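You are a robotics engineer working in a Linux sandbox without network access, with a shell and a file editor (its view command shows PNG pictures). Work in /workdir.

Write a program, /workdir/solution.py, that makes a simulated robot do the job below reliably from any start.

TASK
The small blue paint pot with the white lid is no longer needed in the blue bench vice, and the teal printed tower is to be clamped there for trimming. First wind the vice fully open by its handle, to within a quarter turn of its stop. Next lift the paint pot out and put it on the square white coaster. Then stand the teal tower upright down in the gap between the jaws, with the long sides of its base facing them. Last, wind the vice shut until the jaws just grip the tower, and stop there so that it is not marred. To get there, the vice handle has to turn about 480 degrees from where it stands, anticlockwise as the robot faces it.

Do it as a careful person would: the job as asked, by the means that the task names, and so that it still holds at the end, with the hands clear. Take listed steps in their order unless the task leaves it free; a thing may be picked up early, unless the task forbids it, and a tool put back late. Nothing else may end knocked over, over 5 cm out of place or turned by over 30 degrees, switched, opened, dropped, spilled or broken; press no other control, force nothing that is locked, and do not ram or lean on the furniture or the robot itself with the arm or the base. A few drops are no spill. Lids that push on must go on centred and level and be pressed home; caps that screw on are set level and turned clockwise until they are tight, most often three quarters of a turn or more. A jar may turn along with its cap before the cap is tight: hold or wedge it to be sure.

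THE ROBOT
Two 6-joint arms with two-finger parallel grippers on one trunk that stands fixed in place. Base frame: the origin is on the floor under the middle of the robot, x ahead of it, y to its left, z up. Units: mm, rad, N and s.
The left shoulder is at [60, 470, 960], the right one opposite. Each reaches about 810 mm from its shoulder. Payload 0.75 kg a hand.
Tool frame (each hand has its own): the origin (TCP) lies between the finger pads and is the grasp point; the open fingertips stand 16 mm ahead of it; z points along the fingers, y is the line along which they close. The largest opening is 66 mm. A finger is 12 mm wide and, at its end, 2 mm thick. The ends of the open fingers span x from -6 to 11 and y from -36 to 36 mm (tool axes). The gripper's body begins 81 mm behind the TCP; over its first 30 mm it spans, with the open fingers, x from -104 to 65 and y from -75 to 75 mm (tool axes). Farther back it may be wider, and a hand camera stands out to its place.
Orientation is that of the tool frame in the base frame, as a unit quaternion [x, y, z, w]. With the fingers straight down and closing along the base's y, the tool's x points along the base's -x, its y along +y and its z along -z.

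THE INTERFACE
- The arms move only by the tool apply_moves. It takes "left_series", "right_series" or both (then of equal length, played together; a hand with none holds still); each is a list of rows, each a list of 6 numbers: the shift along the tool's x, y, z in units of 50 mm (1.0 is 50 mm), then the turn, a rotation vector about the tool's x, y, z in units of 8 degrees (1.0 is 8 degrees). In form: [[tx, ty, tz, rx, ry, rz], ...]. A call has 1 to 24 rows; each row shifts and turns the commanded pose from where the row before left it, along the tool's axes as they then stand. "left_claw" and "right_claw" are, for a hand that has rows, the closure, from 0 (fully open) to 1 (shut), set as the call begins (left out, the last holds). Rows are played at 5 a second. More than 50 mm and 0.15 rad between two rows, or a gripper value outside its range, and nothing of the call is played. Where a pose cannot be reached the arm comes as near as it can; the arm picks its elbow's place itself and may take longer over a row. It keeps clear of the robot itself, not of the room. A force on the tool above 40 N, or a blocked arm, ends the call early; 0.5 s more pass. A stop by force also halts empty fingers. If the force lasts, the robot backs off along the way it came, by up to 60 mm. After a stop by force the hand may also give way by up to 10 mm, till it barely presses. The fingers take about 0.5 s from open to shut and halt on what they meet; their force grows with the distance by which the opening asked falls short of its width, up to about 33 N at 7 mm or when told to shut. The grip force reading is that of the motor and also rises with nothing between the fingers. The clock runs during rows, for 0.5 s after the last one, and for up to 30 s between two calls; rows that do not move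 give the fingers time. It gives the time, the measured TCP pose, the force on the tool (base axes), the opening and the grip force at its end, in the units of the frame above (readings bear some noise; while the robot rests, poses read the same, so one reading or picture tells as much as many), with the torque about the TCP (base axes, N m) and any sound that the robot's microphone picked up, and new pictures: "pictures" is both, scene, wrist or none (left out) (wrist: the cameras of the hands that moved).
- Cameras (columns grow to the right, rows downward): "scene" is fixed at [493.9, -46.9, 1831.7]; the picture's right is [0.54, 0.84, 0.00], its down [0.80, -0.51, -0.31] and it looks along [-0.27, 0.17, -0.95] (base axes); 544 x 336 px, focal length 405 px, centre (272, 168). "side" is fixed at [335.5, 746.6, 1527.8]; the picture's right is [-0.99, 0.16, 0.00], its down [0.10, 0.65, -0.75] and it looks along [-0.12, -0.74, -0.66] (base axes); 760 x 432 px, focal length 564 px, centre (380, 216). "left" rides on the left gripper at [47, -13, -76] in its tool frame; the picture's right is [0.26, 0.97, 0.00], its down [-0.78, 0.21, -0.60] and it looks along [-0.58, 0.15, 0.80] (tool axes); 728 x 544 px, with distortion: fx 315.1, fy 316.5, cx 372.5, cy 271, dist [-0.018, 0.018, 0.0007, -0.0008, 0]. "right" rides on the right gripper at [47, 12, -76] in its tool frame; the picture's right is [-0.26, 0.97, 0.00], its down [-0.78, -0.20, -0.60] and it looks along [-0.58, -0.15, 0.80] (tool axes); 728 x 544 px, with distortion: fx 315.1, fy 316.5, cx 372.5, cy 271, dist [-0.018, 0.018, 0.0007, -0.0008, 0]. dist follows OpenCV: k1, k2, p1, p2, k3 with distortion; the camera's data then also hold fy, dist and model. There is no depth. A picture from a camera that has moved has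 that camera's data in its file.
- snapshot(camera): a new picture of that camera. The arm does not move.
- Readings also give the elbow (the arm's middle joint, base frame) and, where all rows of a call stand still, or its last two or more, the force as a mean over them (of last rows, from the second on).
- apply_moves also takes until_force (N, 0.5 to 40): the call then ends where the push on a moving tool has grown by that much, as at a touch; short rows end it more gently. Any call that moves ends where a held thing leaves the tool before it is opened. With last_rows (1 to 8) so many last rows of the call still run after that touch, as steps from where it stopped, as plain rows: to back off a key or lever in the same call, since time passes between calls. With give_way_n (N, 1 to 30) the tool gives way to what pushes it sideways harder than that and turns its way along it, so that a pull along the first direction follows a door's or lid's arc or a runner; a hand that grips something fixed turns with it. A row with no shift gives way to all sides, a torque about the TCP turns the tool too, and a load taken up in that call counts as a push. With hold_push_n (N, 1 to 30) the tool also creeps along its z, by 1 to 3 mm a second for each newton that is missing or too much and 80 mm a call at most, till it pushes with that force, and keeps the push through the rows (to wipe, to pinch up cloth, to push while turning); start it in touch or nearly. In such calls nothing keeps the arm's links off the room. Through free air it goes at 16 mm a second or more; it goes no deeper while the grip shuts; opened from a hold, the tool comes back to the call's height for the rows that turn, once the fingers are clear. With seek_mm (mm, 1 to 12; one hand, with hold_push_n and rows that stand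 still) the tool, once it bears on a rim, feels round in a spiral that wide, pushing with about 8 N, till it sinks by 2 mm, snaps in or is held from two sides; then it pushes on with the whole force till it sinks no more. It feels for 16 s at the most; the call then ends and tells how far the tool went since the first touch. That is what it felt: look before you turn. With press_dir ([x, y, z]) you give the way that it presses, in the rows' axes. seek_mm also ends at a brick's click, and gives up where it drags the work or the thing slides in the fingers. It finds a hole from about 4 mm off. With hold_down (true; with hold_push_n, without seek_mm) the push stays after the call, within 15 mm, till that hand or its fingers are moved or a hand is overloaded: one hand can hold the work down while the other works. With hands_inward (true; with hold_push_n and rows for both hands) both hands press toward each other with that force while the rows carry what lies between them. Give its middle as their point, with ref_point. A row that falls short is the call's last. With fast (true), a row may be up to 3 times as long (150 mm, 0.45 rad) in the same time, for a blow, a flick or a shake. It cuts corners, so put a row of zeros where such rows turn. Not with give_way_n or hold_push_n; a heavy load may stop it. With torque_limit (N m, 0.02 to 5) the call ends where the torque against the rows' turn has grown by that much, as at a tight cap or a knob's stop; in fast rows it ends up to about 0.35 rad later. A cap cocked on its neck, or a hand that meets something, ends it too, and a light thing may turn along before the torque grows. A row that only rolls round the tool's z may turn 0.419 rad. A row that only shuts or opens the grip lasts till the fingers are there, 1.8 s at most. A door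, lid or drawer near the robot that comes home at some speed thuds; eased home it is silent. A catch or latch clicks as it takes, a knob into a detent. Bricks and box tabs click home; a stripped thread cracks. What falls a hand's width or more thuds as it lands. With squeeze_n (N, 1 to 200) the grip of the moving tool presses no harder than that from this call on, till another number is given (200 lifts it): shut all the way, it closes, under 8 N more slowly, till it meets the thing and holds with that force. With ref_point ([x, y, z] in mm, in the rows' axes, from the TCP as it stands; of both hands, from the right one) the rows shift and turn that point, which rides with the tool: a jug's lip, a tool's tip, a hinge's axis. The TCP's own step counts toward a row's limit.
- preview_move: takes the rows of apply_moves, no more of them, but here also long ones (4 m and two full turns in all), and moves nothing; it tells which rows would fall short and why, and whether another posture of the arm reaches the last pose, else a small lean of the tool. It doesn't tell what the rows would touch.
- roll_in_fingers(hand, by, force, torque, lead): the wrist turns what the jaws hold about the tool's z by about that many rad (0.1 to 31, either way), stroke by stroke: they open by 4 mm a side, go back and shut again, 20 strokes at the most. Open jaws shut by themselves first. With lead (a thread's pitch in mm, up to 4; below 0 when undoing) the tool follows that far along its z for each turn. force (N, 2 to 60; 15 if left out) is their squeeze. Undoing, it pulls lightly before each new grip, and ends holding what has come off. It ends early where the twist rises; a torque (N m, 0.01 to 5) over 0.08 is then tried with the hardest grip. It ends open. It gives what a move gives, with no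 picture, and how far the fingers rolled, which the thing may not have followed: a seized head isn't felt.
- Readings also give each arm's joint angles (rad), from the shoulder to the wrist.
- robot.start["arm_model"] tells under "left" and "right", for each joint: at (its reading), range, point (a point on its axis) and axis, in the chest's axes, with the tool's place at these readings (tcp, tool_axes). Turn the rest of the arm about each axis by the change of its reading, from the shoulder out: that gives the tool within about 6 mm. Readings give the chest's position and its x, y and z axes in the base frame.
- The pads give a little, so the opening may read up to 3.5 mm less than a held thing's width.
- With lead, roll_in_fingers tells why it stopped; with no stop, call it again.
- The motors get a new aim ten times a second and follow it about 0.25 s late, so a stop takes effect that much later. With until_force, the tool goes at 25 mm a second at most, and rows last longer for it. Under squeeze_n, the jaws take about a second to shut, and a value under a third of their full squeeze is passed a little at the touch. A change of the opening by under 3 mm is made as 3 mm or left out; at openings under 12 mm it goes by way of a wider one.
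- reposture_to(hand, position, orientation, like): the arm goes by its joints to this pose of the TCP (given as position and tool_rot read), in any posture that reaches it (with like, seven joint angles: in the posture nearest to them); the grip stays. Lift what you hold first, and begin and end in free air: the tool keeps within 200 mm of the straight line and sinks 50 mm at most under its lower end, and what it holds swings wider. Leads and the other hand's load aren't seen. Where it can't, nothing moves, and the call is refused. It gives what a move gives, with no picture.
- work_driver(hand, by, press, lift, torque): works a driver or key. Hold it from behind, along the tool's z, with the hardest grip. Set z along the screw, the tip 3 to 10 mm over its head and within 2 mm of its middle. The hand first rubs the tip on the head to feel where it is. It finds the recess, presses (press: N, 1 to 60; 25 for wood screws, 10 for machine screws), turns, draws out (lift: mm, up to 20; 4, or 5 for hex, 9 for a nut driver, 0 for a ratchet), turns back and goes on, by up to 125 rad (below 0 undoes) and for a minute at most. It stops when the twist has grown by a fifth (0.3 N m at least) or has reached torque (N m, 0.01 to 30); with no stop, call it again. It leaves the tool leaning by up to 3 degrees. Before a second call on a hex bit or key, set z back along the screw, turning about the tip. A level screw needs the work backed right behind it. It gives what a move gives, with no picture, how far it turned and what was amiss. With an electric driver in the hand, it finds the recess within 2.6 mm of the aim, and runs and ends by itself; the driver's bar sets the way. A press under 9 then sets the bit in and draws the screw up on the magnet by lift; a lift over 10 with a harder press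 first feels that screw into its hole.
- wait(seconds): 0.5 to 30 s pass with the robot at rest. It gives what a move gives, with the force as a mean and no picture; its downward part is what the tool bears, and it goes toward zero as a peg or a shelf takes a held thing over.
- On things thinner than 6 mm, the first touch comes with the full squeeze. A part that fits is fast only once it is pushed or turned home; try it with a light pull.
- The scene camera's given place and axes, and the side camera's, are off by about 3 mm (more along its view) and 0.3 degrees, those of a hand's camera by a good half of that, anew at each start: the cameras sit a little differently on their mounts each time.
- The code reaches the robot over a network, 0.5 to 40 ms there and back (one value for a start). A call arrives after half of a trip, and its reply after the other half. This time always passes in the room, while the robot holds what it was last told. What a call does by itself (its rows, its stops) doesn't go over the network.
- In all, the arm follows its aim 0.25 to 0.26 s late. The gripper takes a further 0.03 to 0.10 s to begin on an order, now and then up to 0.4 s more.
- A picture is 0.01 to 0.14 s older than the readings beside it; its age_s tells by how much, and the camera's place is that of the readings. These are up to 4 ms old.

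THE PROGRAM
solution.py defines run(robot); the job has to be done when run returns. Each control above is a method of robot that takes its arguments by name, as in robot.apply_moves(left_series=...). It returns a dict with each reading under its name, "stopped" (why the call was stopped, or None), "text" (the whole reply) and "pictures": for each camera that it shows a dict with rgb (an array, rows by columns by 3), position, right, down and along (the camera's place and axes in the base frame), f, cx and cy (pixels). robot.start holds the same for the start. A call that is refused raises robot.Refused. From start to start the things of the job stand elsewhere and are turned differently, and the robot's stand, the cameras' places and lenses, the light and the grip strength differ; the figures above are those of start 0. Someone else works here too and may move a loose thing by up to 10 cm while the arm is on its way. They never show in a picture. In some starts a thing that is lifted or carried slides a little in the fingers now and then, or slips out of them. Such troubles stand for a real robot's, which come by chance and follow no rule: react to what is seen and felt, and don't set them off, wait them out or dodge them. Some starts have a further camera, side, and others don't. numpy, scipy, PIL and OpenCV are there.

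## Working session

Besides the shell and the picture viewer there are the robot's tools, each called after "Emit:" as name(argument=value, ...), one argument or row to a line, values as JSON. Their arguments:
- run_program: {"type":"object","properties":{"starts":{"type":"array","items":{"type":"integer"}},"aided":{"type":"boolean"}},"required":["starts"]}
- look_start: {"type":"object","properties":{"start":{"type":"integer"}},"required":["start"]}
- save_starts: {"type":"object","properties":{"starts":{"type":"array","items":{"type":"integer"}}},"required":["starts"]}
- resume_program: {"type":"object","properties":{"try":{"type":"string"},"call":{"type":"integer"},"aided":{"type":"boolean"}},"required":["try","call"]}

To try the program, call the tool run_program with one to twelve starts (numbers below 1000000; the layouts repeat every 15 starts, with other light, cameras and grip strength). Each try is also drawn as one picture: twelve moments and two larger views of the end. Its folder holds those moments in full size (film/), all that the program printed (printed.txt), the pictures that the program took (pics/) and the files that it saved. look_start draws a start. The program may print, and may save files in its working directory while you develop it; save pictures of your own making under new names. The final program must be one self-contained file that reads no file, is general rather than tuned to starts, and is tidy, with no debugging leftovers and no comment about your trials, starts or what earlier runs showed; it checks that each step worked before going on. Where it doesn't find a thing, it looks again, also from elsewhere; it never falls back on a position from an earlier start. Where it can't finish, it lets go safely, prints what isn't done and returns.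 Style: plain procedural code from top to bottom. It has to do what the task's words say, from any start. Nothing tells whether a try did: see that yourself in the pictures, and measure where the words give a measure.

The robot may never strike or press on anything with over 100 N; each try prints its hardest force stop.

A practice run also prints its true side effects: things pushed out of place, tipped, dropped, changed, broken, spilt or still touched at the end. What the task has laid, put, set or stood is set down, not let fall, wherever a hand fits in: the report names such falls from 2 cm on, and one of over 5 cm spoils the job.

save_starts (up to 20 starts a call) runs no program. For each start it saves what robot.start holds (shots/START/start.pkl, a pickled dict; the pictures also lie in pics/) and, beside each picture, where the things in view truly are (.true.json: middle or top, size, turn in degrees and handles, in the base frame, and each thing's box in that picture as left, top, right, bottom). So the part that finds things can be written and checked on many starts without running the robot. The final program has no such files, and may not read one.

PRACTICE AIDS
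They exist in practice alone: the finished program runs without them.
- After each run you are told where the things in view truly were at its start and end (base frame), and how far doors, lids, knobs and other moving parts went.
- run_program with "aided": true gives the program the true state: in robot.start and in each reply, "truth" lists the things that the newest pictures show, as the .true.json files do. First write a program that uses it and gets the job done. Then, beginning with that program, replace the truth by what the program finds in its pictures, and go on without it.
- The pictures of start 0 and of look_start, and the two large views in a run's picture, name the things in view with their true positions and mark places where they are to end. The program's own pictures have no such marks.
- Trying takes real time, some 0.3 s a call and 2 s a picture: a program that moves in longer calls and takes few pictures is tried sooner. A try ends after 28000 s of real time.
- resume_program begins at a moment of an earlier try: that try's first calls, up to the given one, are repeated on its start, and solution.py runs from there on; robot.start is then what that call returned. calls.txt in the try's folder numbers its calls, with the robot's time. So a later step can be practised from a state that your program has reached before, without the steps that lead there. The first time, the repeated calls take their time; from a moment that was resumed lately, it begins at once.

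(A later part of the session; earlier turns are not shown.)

Emit:
run_program(
  starts=[5310,17251,48677,90123,133339,271825,314166,420007,555563,677784,801236,987657],
)

```text
start 5310: the program ran to its end; ended at 334 s after 185 calls; force stops 0; side effects: none; picture: runs/027_start5310/film.png
truly, at the start (base frame, mm): vice handle middle [268.0, 76.0, 907.0], turned to 480.0 degrees (shut 0.0, open 2400.0); settled paint pot middle [390.0, 75.0, 994.0], turned -179.0 degrees; blank coaster middle [430.0, 260.0, 863.0], turned 180.0 degrees; stringy test tower middle [430.0, -140.0, 899.0], turned -90.0 degrees; vice jaw middle [369.0, 70.0, 928.0], slid to 8.0 (shut 0.0, open 40.0); tarnished brass gear middle [400.0, -330.0, 867.0], turned 180.0 degrees; pencil middle [590.0, 290.0, 864.0], turned -50.0 degrees; polishing tumbler power switch middle [548.0, -285.0, 910.0], turned to -0.0 degrees (shut 0.0, open 44.0); extrusion offcut middle [600.0, 0.0, 870.0], turned 180.0 degrees; rough wood offcut middle [430.0, 500.0, 877.0], turned 180.0 degrees; wall hook middle [609.0, -130.0, 868.0], turned -106.0 degrees; polishing tumbler timer dial middle [555.0, -338.0, 911.0], turned to 0.0 degrees (shut 0.0, open 120.0)
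truly, at the end (base frame, mm): vice handle middle [288.0, 71.0, 931.0], turned to 1705.9 degrees (shut 0.0, open 2400.0); settled paint pot middle [430.0, 259.0, 897.0], turned -177.0 degrees; blank coaster middle [430.0, 260.0, 863.0], turned 180.0 degrees; stringy test tower middle [389.0, 72.0, 967.0], turned -90.0 degrees; bench vice jaw gap top [375.0, 70.0, 928.0], turned -90.0 degrees; sanding block middle [390.0, -510.0, 875.0], turned 180.0 degrees; tarnished brass gear middle [400.0, -330.0, 867.0], turned 180.0 degrees; rough wood offcut middle [430.0, 500.0, 877.0], turned 180.0 degrees; unpainted vase middle [430.0, -630.0, 925.0], turned 180.0 degrees; polishing tumbler timer dial middle [555.0, -338.0, 911.0], turned to 0.0 degrees (shut 0.0, open 120.0); polishing tumbler start button middle [559.0, -459.0, 907.0], slid to -0.0 (shut 0.0, open 4.0); polishing tumbler power switch middle [548.0, -285.0, 910.0], turned to -0.0 degrees (shut 0.0, open 44.0); vice jaw middle [389.0, 70.0, 928.0], slid to 28.4 (shut 0.0, open 40.0)
truly, parts that move: vice handle turns from 0 (shut) to 2400 (open) degrees: 480 at the start, 34 to 1705.9 on the way, 1705.9 at the end; vice jaw slides from 0 (shut) to 40 (open) mm: 8 at the start, 0.6 to 28.4 on the way, 28.4 at the end; polishing tumbler power switch turns from 0 (shut) to 44 (open) degrees: -0 at the start, -0 to -0 on the way, -0 at the end; polishing tumbler timer dial turns from 0 (shut) to 120 (open) degrees: 0 at the start, 0 to 0 on the way, 0 at the end; polishing tumbler start button slides from 0 (shut) to 4 (open) mm: -0 at the start, -0 to -0 on the way, -0 at the end; drill bench second drawer slides from 0 (shut) to 340 (open) mm: 0 at the start, 0 to 0 on the way, 0 at the end; drill bench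 third drawer slides from 0 (shut) to 340 (open) mm: 0 at the start, 0 to 0 on the way, 0 at the end; sanding disc turns from 0 (shut) to 360 (open) degrees: -0 at the start, -0 to -0 on the way, -0 at the end
Done.

start 17251: the program ran to its end; ended at 317 s after 173 calls; force stops 0; side effects: none; picture: runs/027_start17251/film.png
truly, at the start (base frame, mm): vice handle middle [268.0, 77.0, 907.0], turned to 480.0 degrees (shut 0.0, open 2400.0); settled paint pot middle [390.0, 75.0, 994.0], turned -179.0 degrees; blank coaster middle [430.0, 260.0, 863.0], turned -180.0 degrees; stringy test tower middle [430.0, -140.0, 899.0], turned -90.0 degrees; bench vice jaw gap top [375.0, 70.0, 928.0], turned -90.0 degrees; vice jaw middle [369.0, 70.0, 928.0], slid to 8.0 (shut 0.0, open 40.0); sanding block middle [390.0, -510.0, 875.0], turned -180.0 degrees; unpainted vase middle [430.0, -630.0, 925.0], turned -180.0 degrees; tarnished brass gear middle [400.0, -330.0, 867.0], turned -180.0 degrees; polishing tumbler start button middle [559.0, -459.0, 907.0], slid to -0.0 (shut 0.0, open 4.0); polishing tumbler timer dial middle [555.0, -338.0, 911.0], turned to 0.0 degrees (shut 0.0, open 120.0); polishing tumbler power switch middle [548.0, -285.0, 910.0], turned to -0.0 degrees (shut 0.0, open 44.0); pencil middle [590.0, 290.0, 864.0], turned -50.0 degrees; rough wood offcut middle [430.0, 500.0, 877.0], turned -180.0 degrees; duct tape middle [590.0, -580.0, 884.0], turned -180.0 degrees; polishing tumbler lid middle [686.0, -370.0, 1006.0], turned to -0.0 degrees (shut 0.0, open 100.0)
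truly, at the end (base frame, mm): vice handle middle [288.0, 71.0, 931.0], turned to 1706.2 degrees (shut 0.0, open 2400.0); settled paint pot middle [432.0, 263.0, 897.0], turned -164.0 degrees; blank coaster middle [430.0, 260.0, 863.0], turned -180.0 degrees; stringy test tower middle [389.0, 70.0, 967.0], turned -90.0 degrees; bench vice jaw gap top [375.0, 70.0, 928.0], turned -90.0 degrees; sanding block middle [390.0, -510.0, 875.0], turned -180.0 degrees; tarnished brass gear middle [400.0, -330.0, 867.0], turned -180.0 degrees; rough wood offcut middle [430.0, 500.0, 877.0], turned -180.0 degrees; unpainted vase middle [430.0, -630.0, 925.0], turned -180.0 degrees; polishing tumbler timer dial middle [555.0, -338.0, 911.0], turned to 0.0 degrees (shut 0.0, open 120.0); polishing tumbler start button middle [559.0, -459.0, 907.0], slid to -0.0 (shut 0.0, open 4.0); polishing tumbler power switch middle [548.0, -285.0, 910.0], turned to -0.0 degrees (shut 0.0, open 44.0); vice jaw middle [389.0, 70.0, 928.0], slid to 28.4 (shut 0.0, open 40.0)
truly, parts that move: vice handle turns from 0 (shut) to 2400 (open) degrees: 480 at the start, 31 to 1706.2 on the way, 1706.2 at the end; vice jaw slides from 0 (shut) to 40 (open) mm: 8 at the start, 0.5 to 28.4 on the way, 28.4 at the end; polishing tumbler start button slides from 0 (shut) to 4 (open) mm: -0 at the start, -0 to -0 on the way, -0 at the end; polishing tumbler timer dial turns from 0 (shut) to 120 (open) degrees: 0 at the start, 0 to 0 on the way, 0 at the end; polishing tumbler power switch turns from 0 (shut) to 44 (open) degrees: -0 at the start, -0 to -0 on the way, -0 at the end; polishing tumbler lid turns from 0 (shut) to 100 (open) degrees: -0 at the start, -0 to -0 on the way, -0 at the end;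 drill bench third drawer slides from 0 (shut) to 340 (open) mm: 0 at the start, 0 to 0 on the way, 0 at the end; drill bench second drawer slides from 0 (shut) to 340 (open) mm: 0 at the start, 0 to 0 on the way, 0 at the end
Done.

start 48677: the program ran to its end; ended at 477 s after 234 calls; force stops 0; side effects: none; picture: runs/027_start48677/film.png
truly, at the start (base frame, mm): vice handle middle [368.0, -73.0, 907.0], turned to 480.0 degrees (shut 0.0, open 2400.0); settled paint pot middle [490.0, -75.0, 994.0], turned -179.0 degrees; blank coaster middle [530.0, 110.0, 863.0], turned -180.0 degrees; stringy test tower middle [530.0, -290.0, 899.0], turned -90.0 degrees; bench vice jaw gap top [475.0, -80.0, 928.0], turned -90.0 degrees; vice jaw middle [469.0, -80.0, 928.0], slid to 8.0 (shut 0.0, open 40.0); tarnished brass gear middle [500.0, -480.0, 867.0], turned -180.0 degrees; rough wood offcut middle [530.0, 350.0, 877.0], turned -180.0 degrees
truly, at the end (base frame, mm): vice handle middle [388.0, -79.0, 931.0], turned to 1705.8 degrees (shut 0.0, open 2400.0); settled paint pot middle [530.0, 107.0, 897.0], turned 61.0 degrees; blank coaster middle [530.0, 110.0, 863.0], turned -180.0 degrees; stringy test tower middle [489.0, -81.0, 967.0], turned -90.0 degrees; bench vice jaw gap top [475.0, -80.0, 928.0], turned -90.0 degrees; tarnished brass gear middle [500.0, -480.0, 867.0], turned -180.0 degrees; rough wood offcut middle [530.0, 350.0, 877.0], turned -180.0 degrees
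truly, parts that move: vice handle turns from 0 (shut) to 2400 (open) degrees: 480 at the start, 24.5 to 1705.8 on the way, 1705.8 at the end; vice jaw slides from 0 (shut) to 40 (open) mm: 8 at the start, 0.4 to 28.4 on the way, 28.4 at the end; drill bench second drawer slides from 0 (shut) to 340 (open) mm: 0 at the start, 0 to 0 on the way, 0 at the end; polishing tumbler power switch turns from 0 (shut) to 44 (open) degrees: -0 at the start, -0 to -0 on the way, -0 at the end; polishing tumbler timer dial turns from 0 (shut) to 120 (open) degrees: 0 at the start, 0 to 0 on the way, 0 at the end; drill bench third drawer slides from 0 (shut) to 340 (open) mm: 0 at the start, 0 to 0 on the way, 0 at the end; sanding disc turns from 0 (shut) to 360 (open) degrees: -0 at the start, -0 to -0 on the way, -0 at the end; disc sander power switch turns from 0 (shut) to 44 (open) degrees: -0 at the start, -0 to -0 on the way, -0 at the end
Done.

start 90123: the program ran to its end; ended at 345 s after 182 calls; force stops 0; side effects: none; picture: runs/027_start90123/film.png
truly, at the start (base frame, mm): vice handle middle [318.0, -73.0, 907.0], turned to 480.0 degrees (shut 0.0, open 2400.0); settled paint pot middle [440.0, -75.0, 994.0], turned -179.0 degrees; blank coaster middle [480.0, 110.0, 863.0], turned -180.0 degrees; stringy test tower middle [480.0, -290.0, 899.0], turned -90.0 degrees; bench vice jaw gap top [425.0, -80.0, 928.0], turned -90.0 degrees; vice jaw middle [419.0, -80.0, 928.0], slid to 8.0 (shut 0.0, open 40.0); tarnished brass gear middle [450.0, -480.0, 867.0], turned -180.0 degrees; rough wood offcut middle [480.0, 350.0, 877.0], turned -180.0 degrees; extrusion offcut middle [650.0, -150.0, 870.0], turned -180.0 degrees;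 polishing tumbler power switch middle [598.0, -435.0, 910.0], turned to -0.0 degrees (shut 0.0, open 44.0); pencil middle [640.0, 140.0, 864.0], turned -50.0 degrees
truly, at the end (base frame, mm): vice handle middle [338.0, -79.0, 931.0], turned to 1706.0 degrees (shut 0.0, open 2400.0); settled paint pot middle [480.0, 113.0, 897.0], turned -177.0 degrees; blank coaster middle [480.0, 110.0, 863.0], turned -180.0 degrees; stringy test tower middle [439.0, -80.0, 967.0], turned -90.0 degrees; bench vice jaw gap top [425.0, -80.0, 928.0], turned -90.0 degrees; tarnished brass gear middle [450.0, -480.0, 867.0], turned -180.0 degrees; rough wood offcut middle [480.0, 350.0, 877.0], turned -180.0 degrees; marked wood block middle [450.0, 610.0, 874.0], turned -84.0 degrees; sanding block middle [440.0, -660.0, 875.0], turned -180.0 degrees; polishing tumbler power switch middle [598.0, -435.0, 910.0], turned to -0.0 degrees (shut 0.0, open 44.0); vice jaw middle [439.0, -80.0, 928.0], slid to 28.4 (shut 0.0, open 40.0); polishing tumbler timer dial middle [605.0, -488.0, 911.0], turned to 0.0 degrees (shut 0.0, open 120.0)
truly, parts that move: vice handle turns from 0 (shut) to 2400 (open) degrees: 480 at the start, 23.8 to 1706 on the way, 1706 at the end; vice jaw slides from 0 (shut) to 40 (open) mm: 8 at the start, 0.4 to 28.4 on the way, 28.4 at the end; polishing tumbler power switch turns from 0 (shut) to 44 (open) degrees: -0 at the start, -0 to -0 on the way, -0 at the end; polishing tumbler timer dial turns from 0 (shut) to 120 (open) degrees: 0 at the start, 0 to 0 on the way, 0 at the end; drill bench second drawer slides from 0 (shut) to 340 (open) mm: 0 at the start, 0 to 0 on the way, 0 at the end; drill bench third drawer slides from 0 (shut) to 340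 (open) mm: 0 at the start, 0 to 0 on the way, 0 at the end; sanding disc turns from 0 (shut) to 360 (open) degrees: -0 at the start, -0 to -0 on the way, -0 at the end; disc sander power switch turns from 0 (shut) to 44 (open) degrees: -0 at the start, -0 to -0 on the way, -0 at the end
Done.

start 133339: the program ran to its end; ended at 335 s after 181 calls; force stops 0; side effects: none; picture: runs/027_start133339/film.png
truly, at the start (base frame, mm): vice handle middle [368.0, 27.0, 907.0], turned to 480.0 degrees (shut 0.0, open 2400.0); settled paint pot middle [490.0, 25.0, 994.0], turned -179.0 degrees; blank coaster middle [530.0, 210.0, 863.0], turned -180.0 degrees; stringy test tower middle [530.0, -190.0, 899.0], turned -90.0 degrees; bench vice jaw gap top [475.0, 20.0, 928.0], turned -90.0 degrees; vice jaw middle [469.0, 20.0, 928.0], slid to 8.0 (shut 0.0, open 40.0)
truly, at the end (base frame, mm): vice handle middle [388.0, 21.0, 931.0], turned to 1706.0 degrees (shut 0.0, open 2400.0); settled paint pot middle [532.0, 210.0, 897.0], turned -162.0 degrees; blank coaster middle [530.0, 210.0, 863.0], turned -180.0 degrees; stringy test tower middle [489.0, 21.0, 967.0], turned -90.0 degrees; bench vice jaw gap top [475.0, 20.0, 928.0], turned -90.0 degrees; tarnished brass gear middle [500.0, -380.0, 867.0], turned -180.0 degrees; rough wood offcut middle [530.0, 450.0, 877.0], turned -180.0 degrees; sanding block middle [490.0, -560.0, 875.0], turned -180.0 degrees
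truly, parts that move: vice handle turns from 0 (shut) to 2400 (open) degrees: 480 at the start, 26.8 to 1706 on the way, 1706 at the end; vice jaw slides from 0 (shut) to 40 (open) mm: 8 at the start, 0.4 to 28.4 on the way, 28.4 at the end; polishing tumbler power switch turns from 0 (shut) to 44 (open) degrees: -0 at the start, -0 to -0 on the way, -0 at the end; polishing tumbler timer dial turns from 0 (shut) to 120 (open) degrees: 0 at the start, 0 to 0 on the way, 0 at the end; drill bench second drawer slides from 0 (shut) to 340 (open) mm: 0 at the start, 0 to 0 on the way, 0 at the end; drill bench third drawer slides from 0 (shut) to 340 (open) mm: 0 at the start, 0 to 0 on the way, 0 at the end; sanding disc turns from 0 (shut) to 360 (open) degrees: -0 at the start, -0 to -0 on the way, -0 at the end; disc sander power switch turns from 0 (shut) to 44 (open) degrees: -0 at the start, -0 to -0 on the way, -0 at the end
Done.

start 271825: the program ran to its end; ended at 329 s after 175 calls; force stops 0; side effects: none; picture: runs/027_start271825/film.png
truly, at the start (base frame, mm): vice handle middle [268.0, 27.0, 907.0], turned to 480.0 degrees (shut 0.0, open 2400.0); settled paint pot middle [390.0, 25.0, 994.0], turned -179.0 degrees; blank coaster middle [430.0, 210.0, 863.0], turned -180.0 degrees; stringy test tower middle [430.0, -190.0, 899.0], turned -90.0 degrees; vice jaw middle [369.0, 20.0, 928.0], slid to 8.0 (shut 0.0, open 40.0); tarnished brass gear middle [400.0, -380.0, 867.0], turned -180.0 degrees; polishing tumbler power switch middle [548.0, -335.0, 910.0], turned to -0.0 degrees (shut 0.0, open 44.0); extrusion offcut middle [600.0, -50.0, 870.0], turned -180.0 degrees; pencil middle [590.0, 240.0, 864.0],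 turned -50.0 degrees; wall hook middle [609.0, -180.0, 868.0], turned -106.0 degrees
truly, at the end (base frame, mm): vice handle middle [288.0, 21.0, 931.0], turned to 1705.8 degrees (shut 0.0, open 2400.0); settled paint pot middle [432.0, 208.0, 897.0], turned -176.0 degrees; blank coaster middle [430.0, 210.0, 863.0], turned -180.0 degrees; stringy test tower middle [389.0, 21.0, 967.0], turned -90.0 degrees; bench vice jaw gap top [375.0, 20.0, 928.0], turned -90.0 degrees; tarnished brass gear middle [400.0, -380.0, 867.0], turned -180.0 degrees; rough wood offcut middle [430.0, 450.0, 877.0], turned -180.0 degrees; sanding block middle [390.0, -560.0, 875.0], turned -180.0 degrees; polishing tumbler timer dial middle [555.0, -388.0, 911.0], turned to 0.0 degrees (shut 0.0, open 120.0); polishing tumbler power switch middle [548.0, -335.0, 910.0], turned to -0.0 degrees (shut 0.0, open 44.0); unpainted vase middle [430.0, -680.0, 925.0], turned -180.0 degrees; polishing tumbler start button middle [559.0, -509.0, 907.0], slid to -0.0 (shut 0.0, open 4.0)
truly, parts that move: vice handle turns from 0 (shut) to 2400 (open) degrees: 480 at the start, 27 to 1705.8 on the way, 1705.8 at the end; vice jaw slides from 0 (shut) to 40 (open) mm: 8 at the start, 0.4 to 28.4 on the way, 28.4 at the end; polishing tumbler power switch turns from 0 (shut) to 44 (open) degrees: -0 at the start, -0 to -0 on the way, -0 at the end; polishing tumbler timer dial turns from 0 (shut) to 120 (open) degrees: 0 at the start, 0 to 0 on the way, 0 at the end; polishing tumbler start button slides from 0 (shut) to 4 (open) mm: -0 at the start, -0 to -0 on the way, -0 at the end; drill bench third drawer slides from 0 (shut) to 340 (open) mm: 0 at the start, 0 to 0 on the way, 0 at the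 end; drill bench second drawer slides from 0 (shut) to 340 (open) mm: 0 at the start, 0 to 0 on the way, 0 at the end; sanding disc turns from 0 (shut) to 360 (open) degrees: -0 at the start, -0 to -0 on the way, -0 at the end
Done.

start 314166: the program ran to its end; ended at 334 s after 175 calls; force stops 0; side effects: none; picture: runs/027_start314166/film.png
truly, at the start (base frame, mm): vice handle middle [318.0, 77.0, 907.0], turned to 480.0 degrees (shut 0.0, open 2400.0); settled paint pot middle [440.0, 75.0, 994.0], turned -179.0 degrees; blank coaster middle [480.0, 260.0, 863.0], turned -180.0 degrees; stringy test tower middle [480.0, -140.0, 899.0], turned -90.0 degrees; vice jaw middle [419.0, 70.0, 928.0], slid to 8.0 (shut 0.0, open 40.0); tarnished brass gear middle [450.0, -330.0, 867.0], turned -180.0 degrees; polishing tumbler power switch middle [598.0, -285.0, 910.0], turned to -0.0 degrees (shut 0.0, open 44.0); pencil middle [640.0, 290.0, 864.0], turned -50.0 degrees; rough wood offcut middle [480.0, 500.0, 877.0], turned -180.0 degrees
truly, at the end (base frame, mm): vice handle middle [338.0, 71.0, 931.0], turned to 1706.2 degrees (shut 0.0, open 2400.0); settled paint pot middle [480.0, 263.0, 897.0], turned -160.0 degrees; blank coaster middle [480.0, 260.0, 863.0], turned 180.0 degrees; stringy test tower middle [439.0, 71.0, 967.0], turned -90.0 degrees; bench vice jaw gap top [425.0, 70.0, 928.0], turned -90.0 degrees; sanding block middle [440.0, -510.0, 875.0], turned -180.0 degrees; tarnished brass gear middle [450.0, -330.0, 867.0], turned -180.0 degrees; rough wood offcut middle [480.0, 500.0, 877.0], turned -180.0 degrees; unpainted vase middle [480.0, -630.0, 925.0], turned -180.0 degrees
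truly, parts that move: vice handle turns from 0 (shut) to 2400 (open) degrees: 480 at the start, 30.9 to 1706.2 on the way, 1706.2 at the end; vice jaw slides from 0 (shut) to 40 (open) mm: 8 at the start, 0.5 to 28.4 on the way, 28.4 at the end; polishing tumbler power switch turns from 0 (shut) to 44 (open) degrees: -0 at the start, -0 to -0 on the way, -0 at the end; polishing tumbler timer dial turns from 0 (shut) to 120 (open) degrees: 0 at the start, 0 to 0 on the way, 0 at the end; drill bench third drawer slides from 0 (shut) to 340 (open) mm: 0 at the start, 0 to 0 on the way, 0 at the end; polishing tumbler start button slides from 0 (shut) to 4 (open) mm: -0 at the start, -0 to -0 on the way, -0 at the end; drill bench second drawer slides from 0 (shut) to 340 (open) mm: 0 at the start, 0 to 0 on the way, 0 at the end; sanding disc turns from 0 (shut) to 360 (open) degrees: -0 at the start, -0 to -0 on the way, -0 at the end
Done.

start 420007: the program ran to its end; ended at 346 s after 192 calls; force stops 0; side effects: none; picture: runs/027_start420007/film.png
truly, at the start (base frame, mm): vice handle middle [218.0, 27.0, 907.0], turned to 480.0 degrees (shut 0.0, open 2400.0); settled paint pot middle [340.0, 25.0, 994.0], turned -179.0 degrees; blank coaster middle [380.0, 210.0, 863.0], turned -180.0 degrees; stringy test tower middle [380.0, -190.0, 899.0], turned -90.0 degrees; bench vice jaw gap top [325.0, 20.0, 928.0], turned -90.0 degrees; vice jaw middle [319.0, 20.0, 928.0], slid to 8.0 (shut 0.0, open 40.0); pencil middle [540.0, 240.0, 864.0], turned -50.0 degrees; extrusion offcut middle [550.0, -50.0, 870.0], turned -180.0 degrees; rough wood offcut middle [380.0, 450.0, 877.0], turned -180.0 degrees; wall hook middle [559.0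, -180.0, 868.0], turned -106.0 degrees; polishing tumbler power switch middle [498.0, -335.0, 910.0], turned to -0.0 degrees (shut 0.0, open 44.0); tarnished brass gear middle [350.0, -380.0, 867.0], turned -180.0 degrees; drill bench second drawer middle [442.0, 333.0, 746.0], slid to 0.0 (shut 0.0, open 340.0); polishing tumbler timer dial middle [505.0, -388.0, 911.0], turned to 0.0 degrees (shut 0.0, open 120.0)
truly, at the end (base frame, mm): vice handle middle [238.0, 21.0, 931.0], turned to 1706.0 degrees (shut 0.0, open 2400.0); settled paint pot middle [378.0, 210.0, 897.0], turned -176.0 degrees; blank coaster middle [380.0, 210.0, 863.0], turned 180.0 degrees; stringy test tower middle [339.0, 19.0, 967.0], turned -90.0 degrees; bench vice jaw gap top [325.0, 20.0, 928.0], turned -90.0 degrees; rough wood offcut middle [380.0, 450.0, 877.0], turned -180.0 degrees; tarnished brass gear middle [350.0, -380.0, 867.0], turned -180.0 degrees; sanding block middle [340.0, -560.0, 875.0], turned -180.0 degrees; polishing tumbler timer dial middle [505.0, -388.0, 911.0], turned to 0.0 degrees (shut 0.0, open 120.0); polishing tumbler power switch middle [498.0, -335.0, 910.0], turned to -0.0 degrees (shut 0.0, open 44.0); polishing tumbler start button middle [509.0, -509.0, 907.0], slid to -0.0 (shut 0.0, open 4.0); unpainted vase middle [380.0, -680.0, 925.0], turned -180.0 degrees; polishing tumbler lid middle [636.0, -420.0, 1006.0], turned to -0.0 degrees (shut 0.0, open 100.0); marked wood block middle [350.0, 710.0, 874.0], turned -84.0 degrees; pencil middle [540.0, 240.0, 864.0], turned -50.0 degrees
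truly, parts that move: vice handle turns from 0 (shut) to 2400 (open) degrees: 480 at the start, 18.8 to 1706 on the way, 1706 at the end; vice jaw slides from 0 (shut) to 40 (open) mm: 8 at the start, 0.3 to 28.4 on the way, 28.4 at the end; polishing tumbler power switch turns from 0 (shut) to 44 (open) degrees: -0 at the start, -0 to -0 on the way, -0 at the end; drill bench second drawer slides from 0 (shut) to 340 (open) mm: 0 at the start, 0 to 0 on the way, 0 at the end; polishing tumbler timer dial turns from 0 (shut) to 120 (open) degrees: 0 at the start, 0 to 0 on the way, 0 at the end; polishing tumbler start button slides from 0 (shut) to 4 (open) mm: -0 at the start, -0 to -0 on the way, -0 at the end; polishing tumbler lid turns from 0 (shut) to 100 (open) degrees: -0 at the start, -0 to -0 on the way, -0 at the end; drill bench third drawer slides from 0 (shut) to 340 (open) mm: 0 at the start, 0 to 0 on the way, 0 at the end
Done.

start 555563: the program ran to its end; ended at 337 s after 190 calls; force stops 0; side effects: none; picture: runs/027_start555563/film.png
truly, at the start (base frame, mm): vice handle middle [218.0, 27.0, 907.0], turned to 480.0 degrees (shut 0.0, open 2400.0); settled paint pot middle [340.0, 25.0, 994.0], turned -179.0 degrees; blank coaster middle [380.0, 210.0, 863.0], turned 180.0 degrees; stringy test tower middle [380.0, -190.0, 899.0], turned -90.0 degrees; bench vice jaw gap top [325.0, 20.0, 928.0], turned -90.0 degrees; vice jaw middle [319.0, 20.0, 928.0], slid to 8.0 (shut 0.0, open 40.0); pencil middle [540.0, 240.0, 864.0], turned -50.0 degrees; extrusion offcut middle [550.0, -50.0, 870.0], turned 180.0 degrees; rough wood offcut middle [380.0, 450.0, 877.0], turned 180.0 degrees; wall hook middle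 [558.0, -180.0, 868.0], turned -106.0 degrees; polishing tumbler power switch middle [498.0, -335.0, 910.0], turned to -0.0 degrees (shut 0.0, open 44.0); tarnished brass gear middle [350.0, -380.0, 867.0], turned 180.0 degrees; drill bench second drawer middle [442.0, 332.0, 746.0], slid to 0.0 (shut 0.0, open 340.0); polishing tumbler timer dial middle [505.0, -388.0, 911.0], turned to 0.0 degrees (shut 0.0, open 120.0)
truly, at the end (base frame, mm): vice handle middle [238.0, 21.0, 931.0], turned to 1705.6 degrees (shut 0.0, open 2400.0); settled paint pot middle [379.0, 211.0, 897.0], turned -164.0 degrees; blank coaster middle [380.0, 210.0, 863.0], turned 180.0 degrees; stringy test tower middle [339.0, 21.0, 967.0], turned -90.0 degrees; bench vice jaw gap top [325.0, 20.0, 928.0], turned -90.0 degrees; tarnished brass gear middle [350.0, -380.0, 867.0], turned 180.0 degrees; rough wood offcut middle [380.0, 450.0, 877.0], turned 180.0 degrees; sanding block middle [340.0, -560.0, 875.0], turned 180.0 degrees; polishing tumbler timer dial middle [505.0, -388.0, 911.0], turned to 0.0 degrees (shut 0.0, open 120.0); polishing tumbler power switch middle [498.0, -335.0, 910.0], turned to -0.0 degrees (shut 0.0, open 44.0); polishing tumbler start button middle [509.0, -509.0, 907.0], slid to -0.0 (shut 0.0, open 4.0); unpainted vase middle [380.0, -680.0, 925.0], turned 180.0 degrees; polishing tumbler lid middle [636.0, -420.0, 1006.0], turned to -0.0 degrees (shut 0.0, open 100.0)
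truly, parts that move: vice handle turns from 0 (shut) to 2400 (open) degrees: 480 at the start, 30.3 to 1705.6 on the way, 1705.6 at the end; vice jaw slides from 0 (shut) to 40 (open) mm: 8 at the start, 0.5 to 28.4 on the way, 28.4 at the end; polishing tumbler power switch turns from 0 (shut) to 44 (open) degrees: -0 at the start, -0 to -0 on the way, -0 at the end; drill bench second drawer slides from 0 (shut) to 340 (open) mm: 0 at the start, 0 to 0 on the way, 0 at the end; polishing tumbler timer dial turns from 0 (shut) to 120 (open) degrees: 0 at the start, 0 to 0 on the way, 0 at the end; polishing tumbler start button slides from 0 (shut) to 4 (open) mm: -0 at the start, -0 to -0 on the way, -0 at the end; polishing tumbler lid turns from 0 (shut) to 100 (open) degrees: -0 at the start, -0 to -0 on the way, -0 at the end; drill bench third drawer slides from 0 (shut) to 340 (open) mm: 0 at the start, 0 to 0 on the way, 0 at the end
Done.

start 677784: the program ran to its end; ended at 323 s after 180 calls; force stops 0; side effects: none; picture: runs/027_start677784/film.png
truly, at the start (base frame, mm): vice handle middle [268.0, 77.0, 907.0], turned to 480.0 degrees (shut 0.0, open 2400.0); settled paint pot middle [390.0, 75.0, 994.0], turned -179.0 degrees; blank coaster middle [430.0, 260.0, 863.0], turned -180.0 degrees; stringy test tower middle [430.0, -140.0, 899.0], turned -90.0 degrees; bench vice jaw gap top [375.0, 70.0, 928.0], turned -90.0 degrees; vice jaw middle [369.0, 70.0, 928.0], slid to 8.0 (shut 0.0, open 40.0); tarnished brass gear middle [400.0, -330.0, 867.0], turned -180.0 degrees; polishing tumbler power switch middle [548.0, -285.0, 910.0], turned to -0.0 degrees (shut 0.0, open 44.0); extrusion offcut middle [600.0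, 0.0, 870.0], turned -180.0 degrees; wall hook middle [609.0, -130.0, 868.0], turned -106.0 degrees; pencil middle [590.0, 290.0, 864.0], turned -50.0 degrees; rough wood offcut middle [430.0, 500.0, 877.0], turned -180.0 degrees; polishing tumbler timer dial middle [555.0, -338.0, 911.0], turned to 0.0 degrees (shut 0.0, open 120.0)
truly, at the end (base frame, mm): vice handle middle [288.0, 71.0, 931.0], turned to 1706.0 degrees (shut 0.0, open 2400.0); settled paint pot middle [431.0, 258.0, 897.0], turned -163.0 degrees; blank coaster middle [430.0, 260.0, 863.0], turned 180.0 degrees; stringy test tower middle [389.0, 70.0, 967.0], turned -90.0 degrees; bench vice jaw gap top [375.0, 70.0, 928.0], turned -90.0 degrees; sanding block middle [390.0, -510.0, 875.0], turned -180.0 degrees; tarnished brass gear middle [400.0, -330.0, 867.0], turned -180.0 degrees; rough wood offcut middle [430.0, 500.0, 877.0], turned -180.0 degrees; unpainted vase middle [430.0, -630.0, 925.0], turned -180.0 degrees; polishing tumbler timer dial middle [555.0, -338.0, 911.0], turned to 0.0 degrees (shut 0.0, open 120.0); polishing tumbler start button middle [559.0, -459.0, 907.0], slid to -0.0 (shut 0.0, open 4.0); polishing tumbler power switch middle [548.0, -285.0, 910.0], turned to -0.0 degrees (shut 0.0, open 44.0); vice jaw middle [389.0, 70.0, 928.0], slid to 28.4 (shut 0.0, open 40.0)
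truly, parts that move: vice handle turns from 0 (shut) to 2400 (open) degrees: 480 at the start, 23.8 to 1706 on the way, 1706 at the end; vice jaw slides from 0 (shut) to 40 (open) mm: 8 at the start, 0.4 to 28.4 on the way, 28.4 at the end; polishing tumbler power switch turns from 0 (shut) to 44 (open) degrees: -0 at the start, -0 to -0 on the way, -0 at the end; polishing tumbler timer dial turns from 0 (shut) to 120 (open) degrees: 0 at the start, 0 to 0 on the way, 0 at the end; polishing tumbler start button slides from 0 (shut) to 4 (open) mm: -0 at the start, -0 to -0 on the way, -0 at the end; drill bench third drawer slides from 0 (shut) to 340 (open) mm: 0 at the start, 0 to 0 on the way, 0 at the end; drill bench second drawer slides from 0 (shut) to 340 (open) mm: 0 at the start, 0 to 0 on the way, 0 at the end; sanding disc turns from 0 (shut) to 360 (open) degrees: -0 at the start, -0 to -0 on the way, -0 at the end
Done.

start 801236: the program ran to its end; ended at 310 s after 160 calls; force stops 0; side effects: none; picture: runs/027_start801236/film.png
truly, at the start (base frame, mm): vice handle middle [218.0, 77.0, 907.0], turned to 480.0 degrees (shut 0.0, open 2400.0); settled paint pot middle [340.0, 75.0, 994.0], turned -179.0 degrees; blank coaster middle [380.0, 260.0, 863.0], turned -180.0 degrees; stringy test tower middle [380.0, -140.0, 899.0], turned -90.0 degrees; bench vice jaw gap top [325.0, 70.0, 928.0], turned -90.0 degrees; vice jaw middle [319.0, 70.0, 928.0], slid to 8.0 (shut 0.0, open 40.0); pencil middle [540.0, 290.0, 864.0], turned -50.0 degrees; rough wood offcut middle [380.0, 500.0, 877.0], turned -180.0 degrees; extrusion offcut middle [550.0, 0.0, 870.0], turned -180.0 degrees; polishing tumbler power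 switch middle [498.0, -285.0, 910.0], turned to -0.0 degrees (shut 0.0, open 44.0); tarnished brass gear middle [350.0, -330.0, 867.0], turned -180.0 degrees; wall hook middle [559.0, -130.0, 868.0], turned -106.0 degrees; polishing tumbler timer dial middle [505.0, -338.0, 911.0], turned to 0.0 degrees (shut 0.0, open 120.0); drill bench second drawer middle [442.0, 383.0, 746.0], slid to 0.0 (shut 0.0, open 340.0)
truly, at the end (base frame, mm): vice handle middle [238.0, 71.0, 931.0], turned to 1706.2 degrees (shut 0.0, open 2400.0); settled paint pot middle [379.0, 260.0, 897.0], turned -177.0 degrees; blank coaster middle [380.0, 260.0, 863.0], turned 180.0 degrees; stringy test tower middle [339.0, 70.0, 967.0], turned -90.0 degrees; bench vice jaw gap top [325.0, 70.0, 928.0], turned -90.0 degrees; sanding block middle [340.0, -510.0, 875.0], turned -180.0 degrees; tarnished brass gear middle [350.0, -330.0, 867.0], turned -180.0 degrees; rough wood offcut middle [380.0, 500.0, 877.0], turned -180.0 degrees; unpainted vase middle [380.0, -630.0, 925.0], turned -180.0 degrees; polishing tumbler timer dial middle [505.0, -338.0, 911.0], turned to 0.0 degrees (shut 0.0, open 120.0); polishing tumbler start button middle [509.0, -459.0, 907.0], slid to -0.0 (shut 0.0, open 4.0); polishing tumbler power switch middle [498.0, -285.0, 910.0], turned to -0.0 degrees (shut 0.0, open 44.0); polishing tumbler lid middle [636.0, -370.0, 1006.0], turned to -0.0 degrees (shut 0.0, open 100.0); vice jaw middle [339.0, 70.0, 928.0], slid to 28.4 (shut 0.0, open 40.0); pencil middle [540.0, 290.0, 864.0], turned -50.0 degrees; duct tape middle [540.0, -580.0, 884.0], turned -180.0 degrees
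truly, parts that move: vice handle turns from 0 (shut) to 2400 (open) degrees: 480 at the start, 29.6 to 1706.2 on the way, 1706.2 at the end; vice jaw slides from 0 (shut) to 40 (open) mm: 8 at the start, 0.5 to 28.4 on the way, 28.4 at the end; polishing tumbler power switch turns from 0 (shut) to 44 (open) degrees: -0 at the start, -0 to -0 on the way, -0 at the end; polishing tumbler timer dial turns from 0 (shut) to 120 (open) degrees: 0 at the start, 0 to 0 on the way, 0 at the end; drill bench second drawer slides from 0 (shut) to 340 (open) mm: 0 at the start, 0 to 0 on the way, 0 at the end; polishing tumbler start button slides from 0 (shut) to 4 (open) mm: -0 at the start, -0 to -0 on the way, -0 at the end; polishing tumbler lid turns from 0 (shut) to 100 (open) degrees: -0 at the start, -0 to -0 on the way, -0 at the end; drill bench third drawer slides from 0 (shut) to 340 (open) mm: 0 at the start, 0 to 0 on the way, 0 at the end
Done.

start 987657: the program ran to its end; ended at 341 s after 182 calls; force stops 0; side effects: none; picture: runs/027_start987657/film.png
truly, at the start (base frame, mm): vice handle middle [368.0, 26.0, 907.0], turned to 480.0 degrees (shut 0.0, open 2400.0); settled paint pot middle [490.0, 25.0, 994.0], turned -179.0 degrees; blank coaster middle [530.0, 210.0, 863.0], turned 180.0 degrees; stringy test tower middle [530.0, -190.0, 899.0], turned -90.0 degrees; bench vice jaw gap top [475.0, 20.0, 928.0], turned -90.0 degrees; vice jaw middle [469.0, 20.0, 928.0], slid to 8.0 (shut 0.0, open 40.0); rough wood offcut middle [530.0, 450.0, 877.0], turned 180.0 degrees; tarnished brass gear middle [500.0, -380.0, 867.0], turned 180.0 degrees
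truly, at the end (base frame, mm): vice handle middle [388.0, 21.0, 931.0], turned to 1705.5 degrees (shut 0.0, open 2400.0); settled paint pot middle [534.0, 211.0, 897.0], turned -162.0 degrees; blank coaster middle [530.0, 210.0, 863.0], turned 180.0 degrees; stringy test tower middle [489.0, 20.0, 967.0], turned -90.0 degrees; bench vice jaw gap top [475.0, 20.0, 928.0], turned -90.0 degrees; tarnished brass gear middle [500.0, -380.0, 867.0], turned 180.0 degrees; sanding block middle [490.0, -560.0, 875.0], turned 180.0 degrees; rough wood offcut middle [530.0, 450.0, 877.0], turned 180.0 degrees
truly, parts that move: vice handle turns from 0 (shut) to 2400 (open) degrees: 480 at the start, 30.3 to 1705.5 on the way, 1705.5 at the end; vice jaw slides from 0 (shut) to 40 (open) mm: 8 at the start, 0.5 to 28.4 on the way, 28.4 at the end; polishing tumbler power switch turns from 0 (shut) to 44 (open) degrees: -0 at the start, -0 to -0 on the way, -0 at the end; polishing tumbler timer dial turns from 0 (shut) to 120 (open) degrees: 0 at the start, 0 to 0 on the way, 0 at the end; drill bench second drawer slides from 0 (shut) to 340 (open) mm: 0 at the start, 0 to 0 on the way, 0 at the end; drill bench third drawer slides from 0 (shut) to 340 (open) mm: 0 at the start, 0 to 0 on the way, 0 at the end; sanding disc turns from 0 (shut) to 360 (open) degrees: -0 at the start, -0 to -0 on the way, -0 at the end; disc sander power switch turns from 0 (shut) to 44 (open) degrees: -0 at the start, -0 to -0 on the way, -0 at the end
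Done.
```

```bash
cd /workdir && cmp solution.py bak/final_a.py && echo same && python3 dev/lint.py; ls runs | tail -5; ls runs/027; ls runs/027/* | head -40
```

```text
same
undefined set()
long []
['        print("A call was refused:", refusal)', '    print("Not done: " + "; ".join(text for text, _ in steps) if steps else "Done.")']
027_start555563
027_start677784
027_start801236
027_start90123
027_start987657ls: cannot access 'runs/027': No such file or directory
ls: cannot access 'runs/027/*': No such file or directory
```

```bash
cd /workdir && for d in runs/027_*; do echo "$d: $(cat $d/printed.txt | tr '\n' '|' | cut -c1-200) ; $(ls $d/pics/*.png | wc -l) pics"; done; ls runs/027_start48677; ls runs/027_start48677/pics/*.png | xargs -n1 basename | tr '\n' ' '
```

```text
runs/027_start133339: Done.| ; 39 pics
runs/027_start17251: Done.| ; 39 pics
runs/027_start271825: Done.| ; 37 pics
runs/027_start314166: Done.| ; 39 pics
runs/027_start420007: Done.| ; 37 pics
runs/027_start48677: Done.| ; 49 pics
runs/027_start5310: Done.| ; 37 pics
runs/027_start555563: Done.| ; 37 pics
runs/027_start677784: Done.| ; 37 pics
runs/027_start801236: Done.| ; 37 pics
runs/027_start90123: Done.| ; 37 pics
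runs/027_start987657: Done.| ; 39 pics
calls.txt
film
film.png
pics
printed.txt
solution.py
000_left.png 000_right.png 000_scene.png 000_side.png 004_scene.png 005_side.png 008_left.png 010_left.png 015_right.png 018_right.png 020_right.png 023_right.png 049_right.png 053_left.png 057_right.png 060_right.png 062_right.png 073_right.png 077_right.png 081_left.png 083_left.png 091_left.png 099_left.png 107_left.png 115_left.png 117_left.png 120_left.png 124_left.png 127_left.png 129_left.png 131_left.png 136_left.png 147_left.png 151_left.png 158_left.png 160_left.png 163_right.png 165_right.png 168_right.png 173_right.png 182_right.png 185_right.png 197_right.png 199_right.png 201_right.png 264_right.png 267_right.png 270_left.png 272_left.png 
```

```bash
cd /workdir && cat > /tmp/sheet27.py <<'E'
import glob, os
from PIL import Image, ImageDraw
ds=sorted(glob.glob('runs/027_*'))
W,H=364,272
sheet=Image.new('RGB',(W*4,H*6),'white')
for i,d in enumerate(ds):
    f=sorted(glob.glob(d+'/pics/*left.png')+glob.glob(d+'/pics/*right.png'))
    for k,p in enumerate((f[-3],f[-1])):
        im=Image.open(p).convert('RGB').resize((W,H))
        ImageDraw.Draw(im).text((4,4),os.path.basename(d)+' '+os.path.basename(p),fill='red')
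        sheet.paste(im,((i%2*2+k)*W,(i//2)*H))
sheet.save('/tmp/sheet27.png')
E
python3 /tmp/sheet27.py
```

```text
(no output)
```

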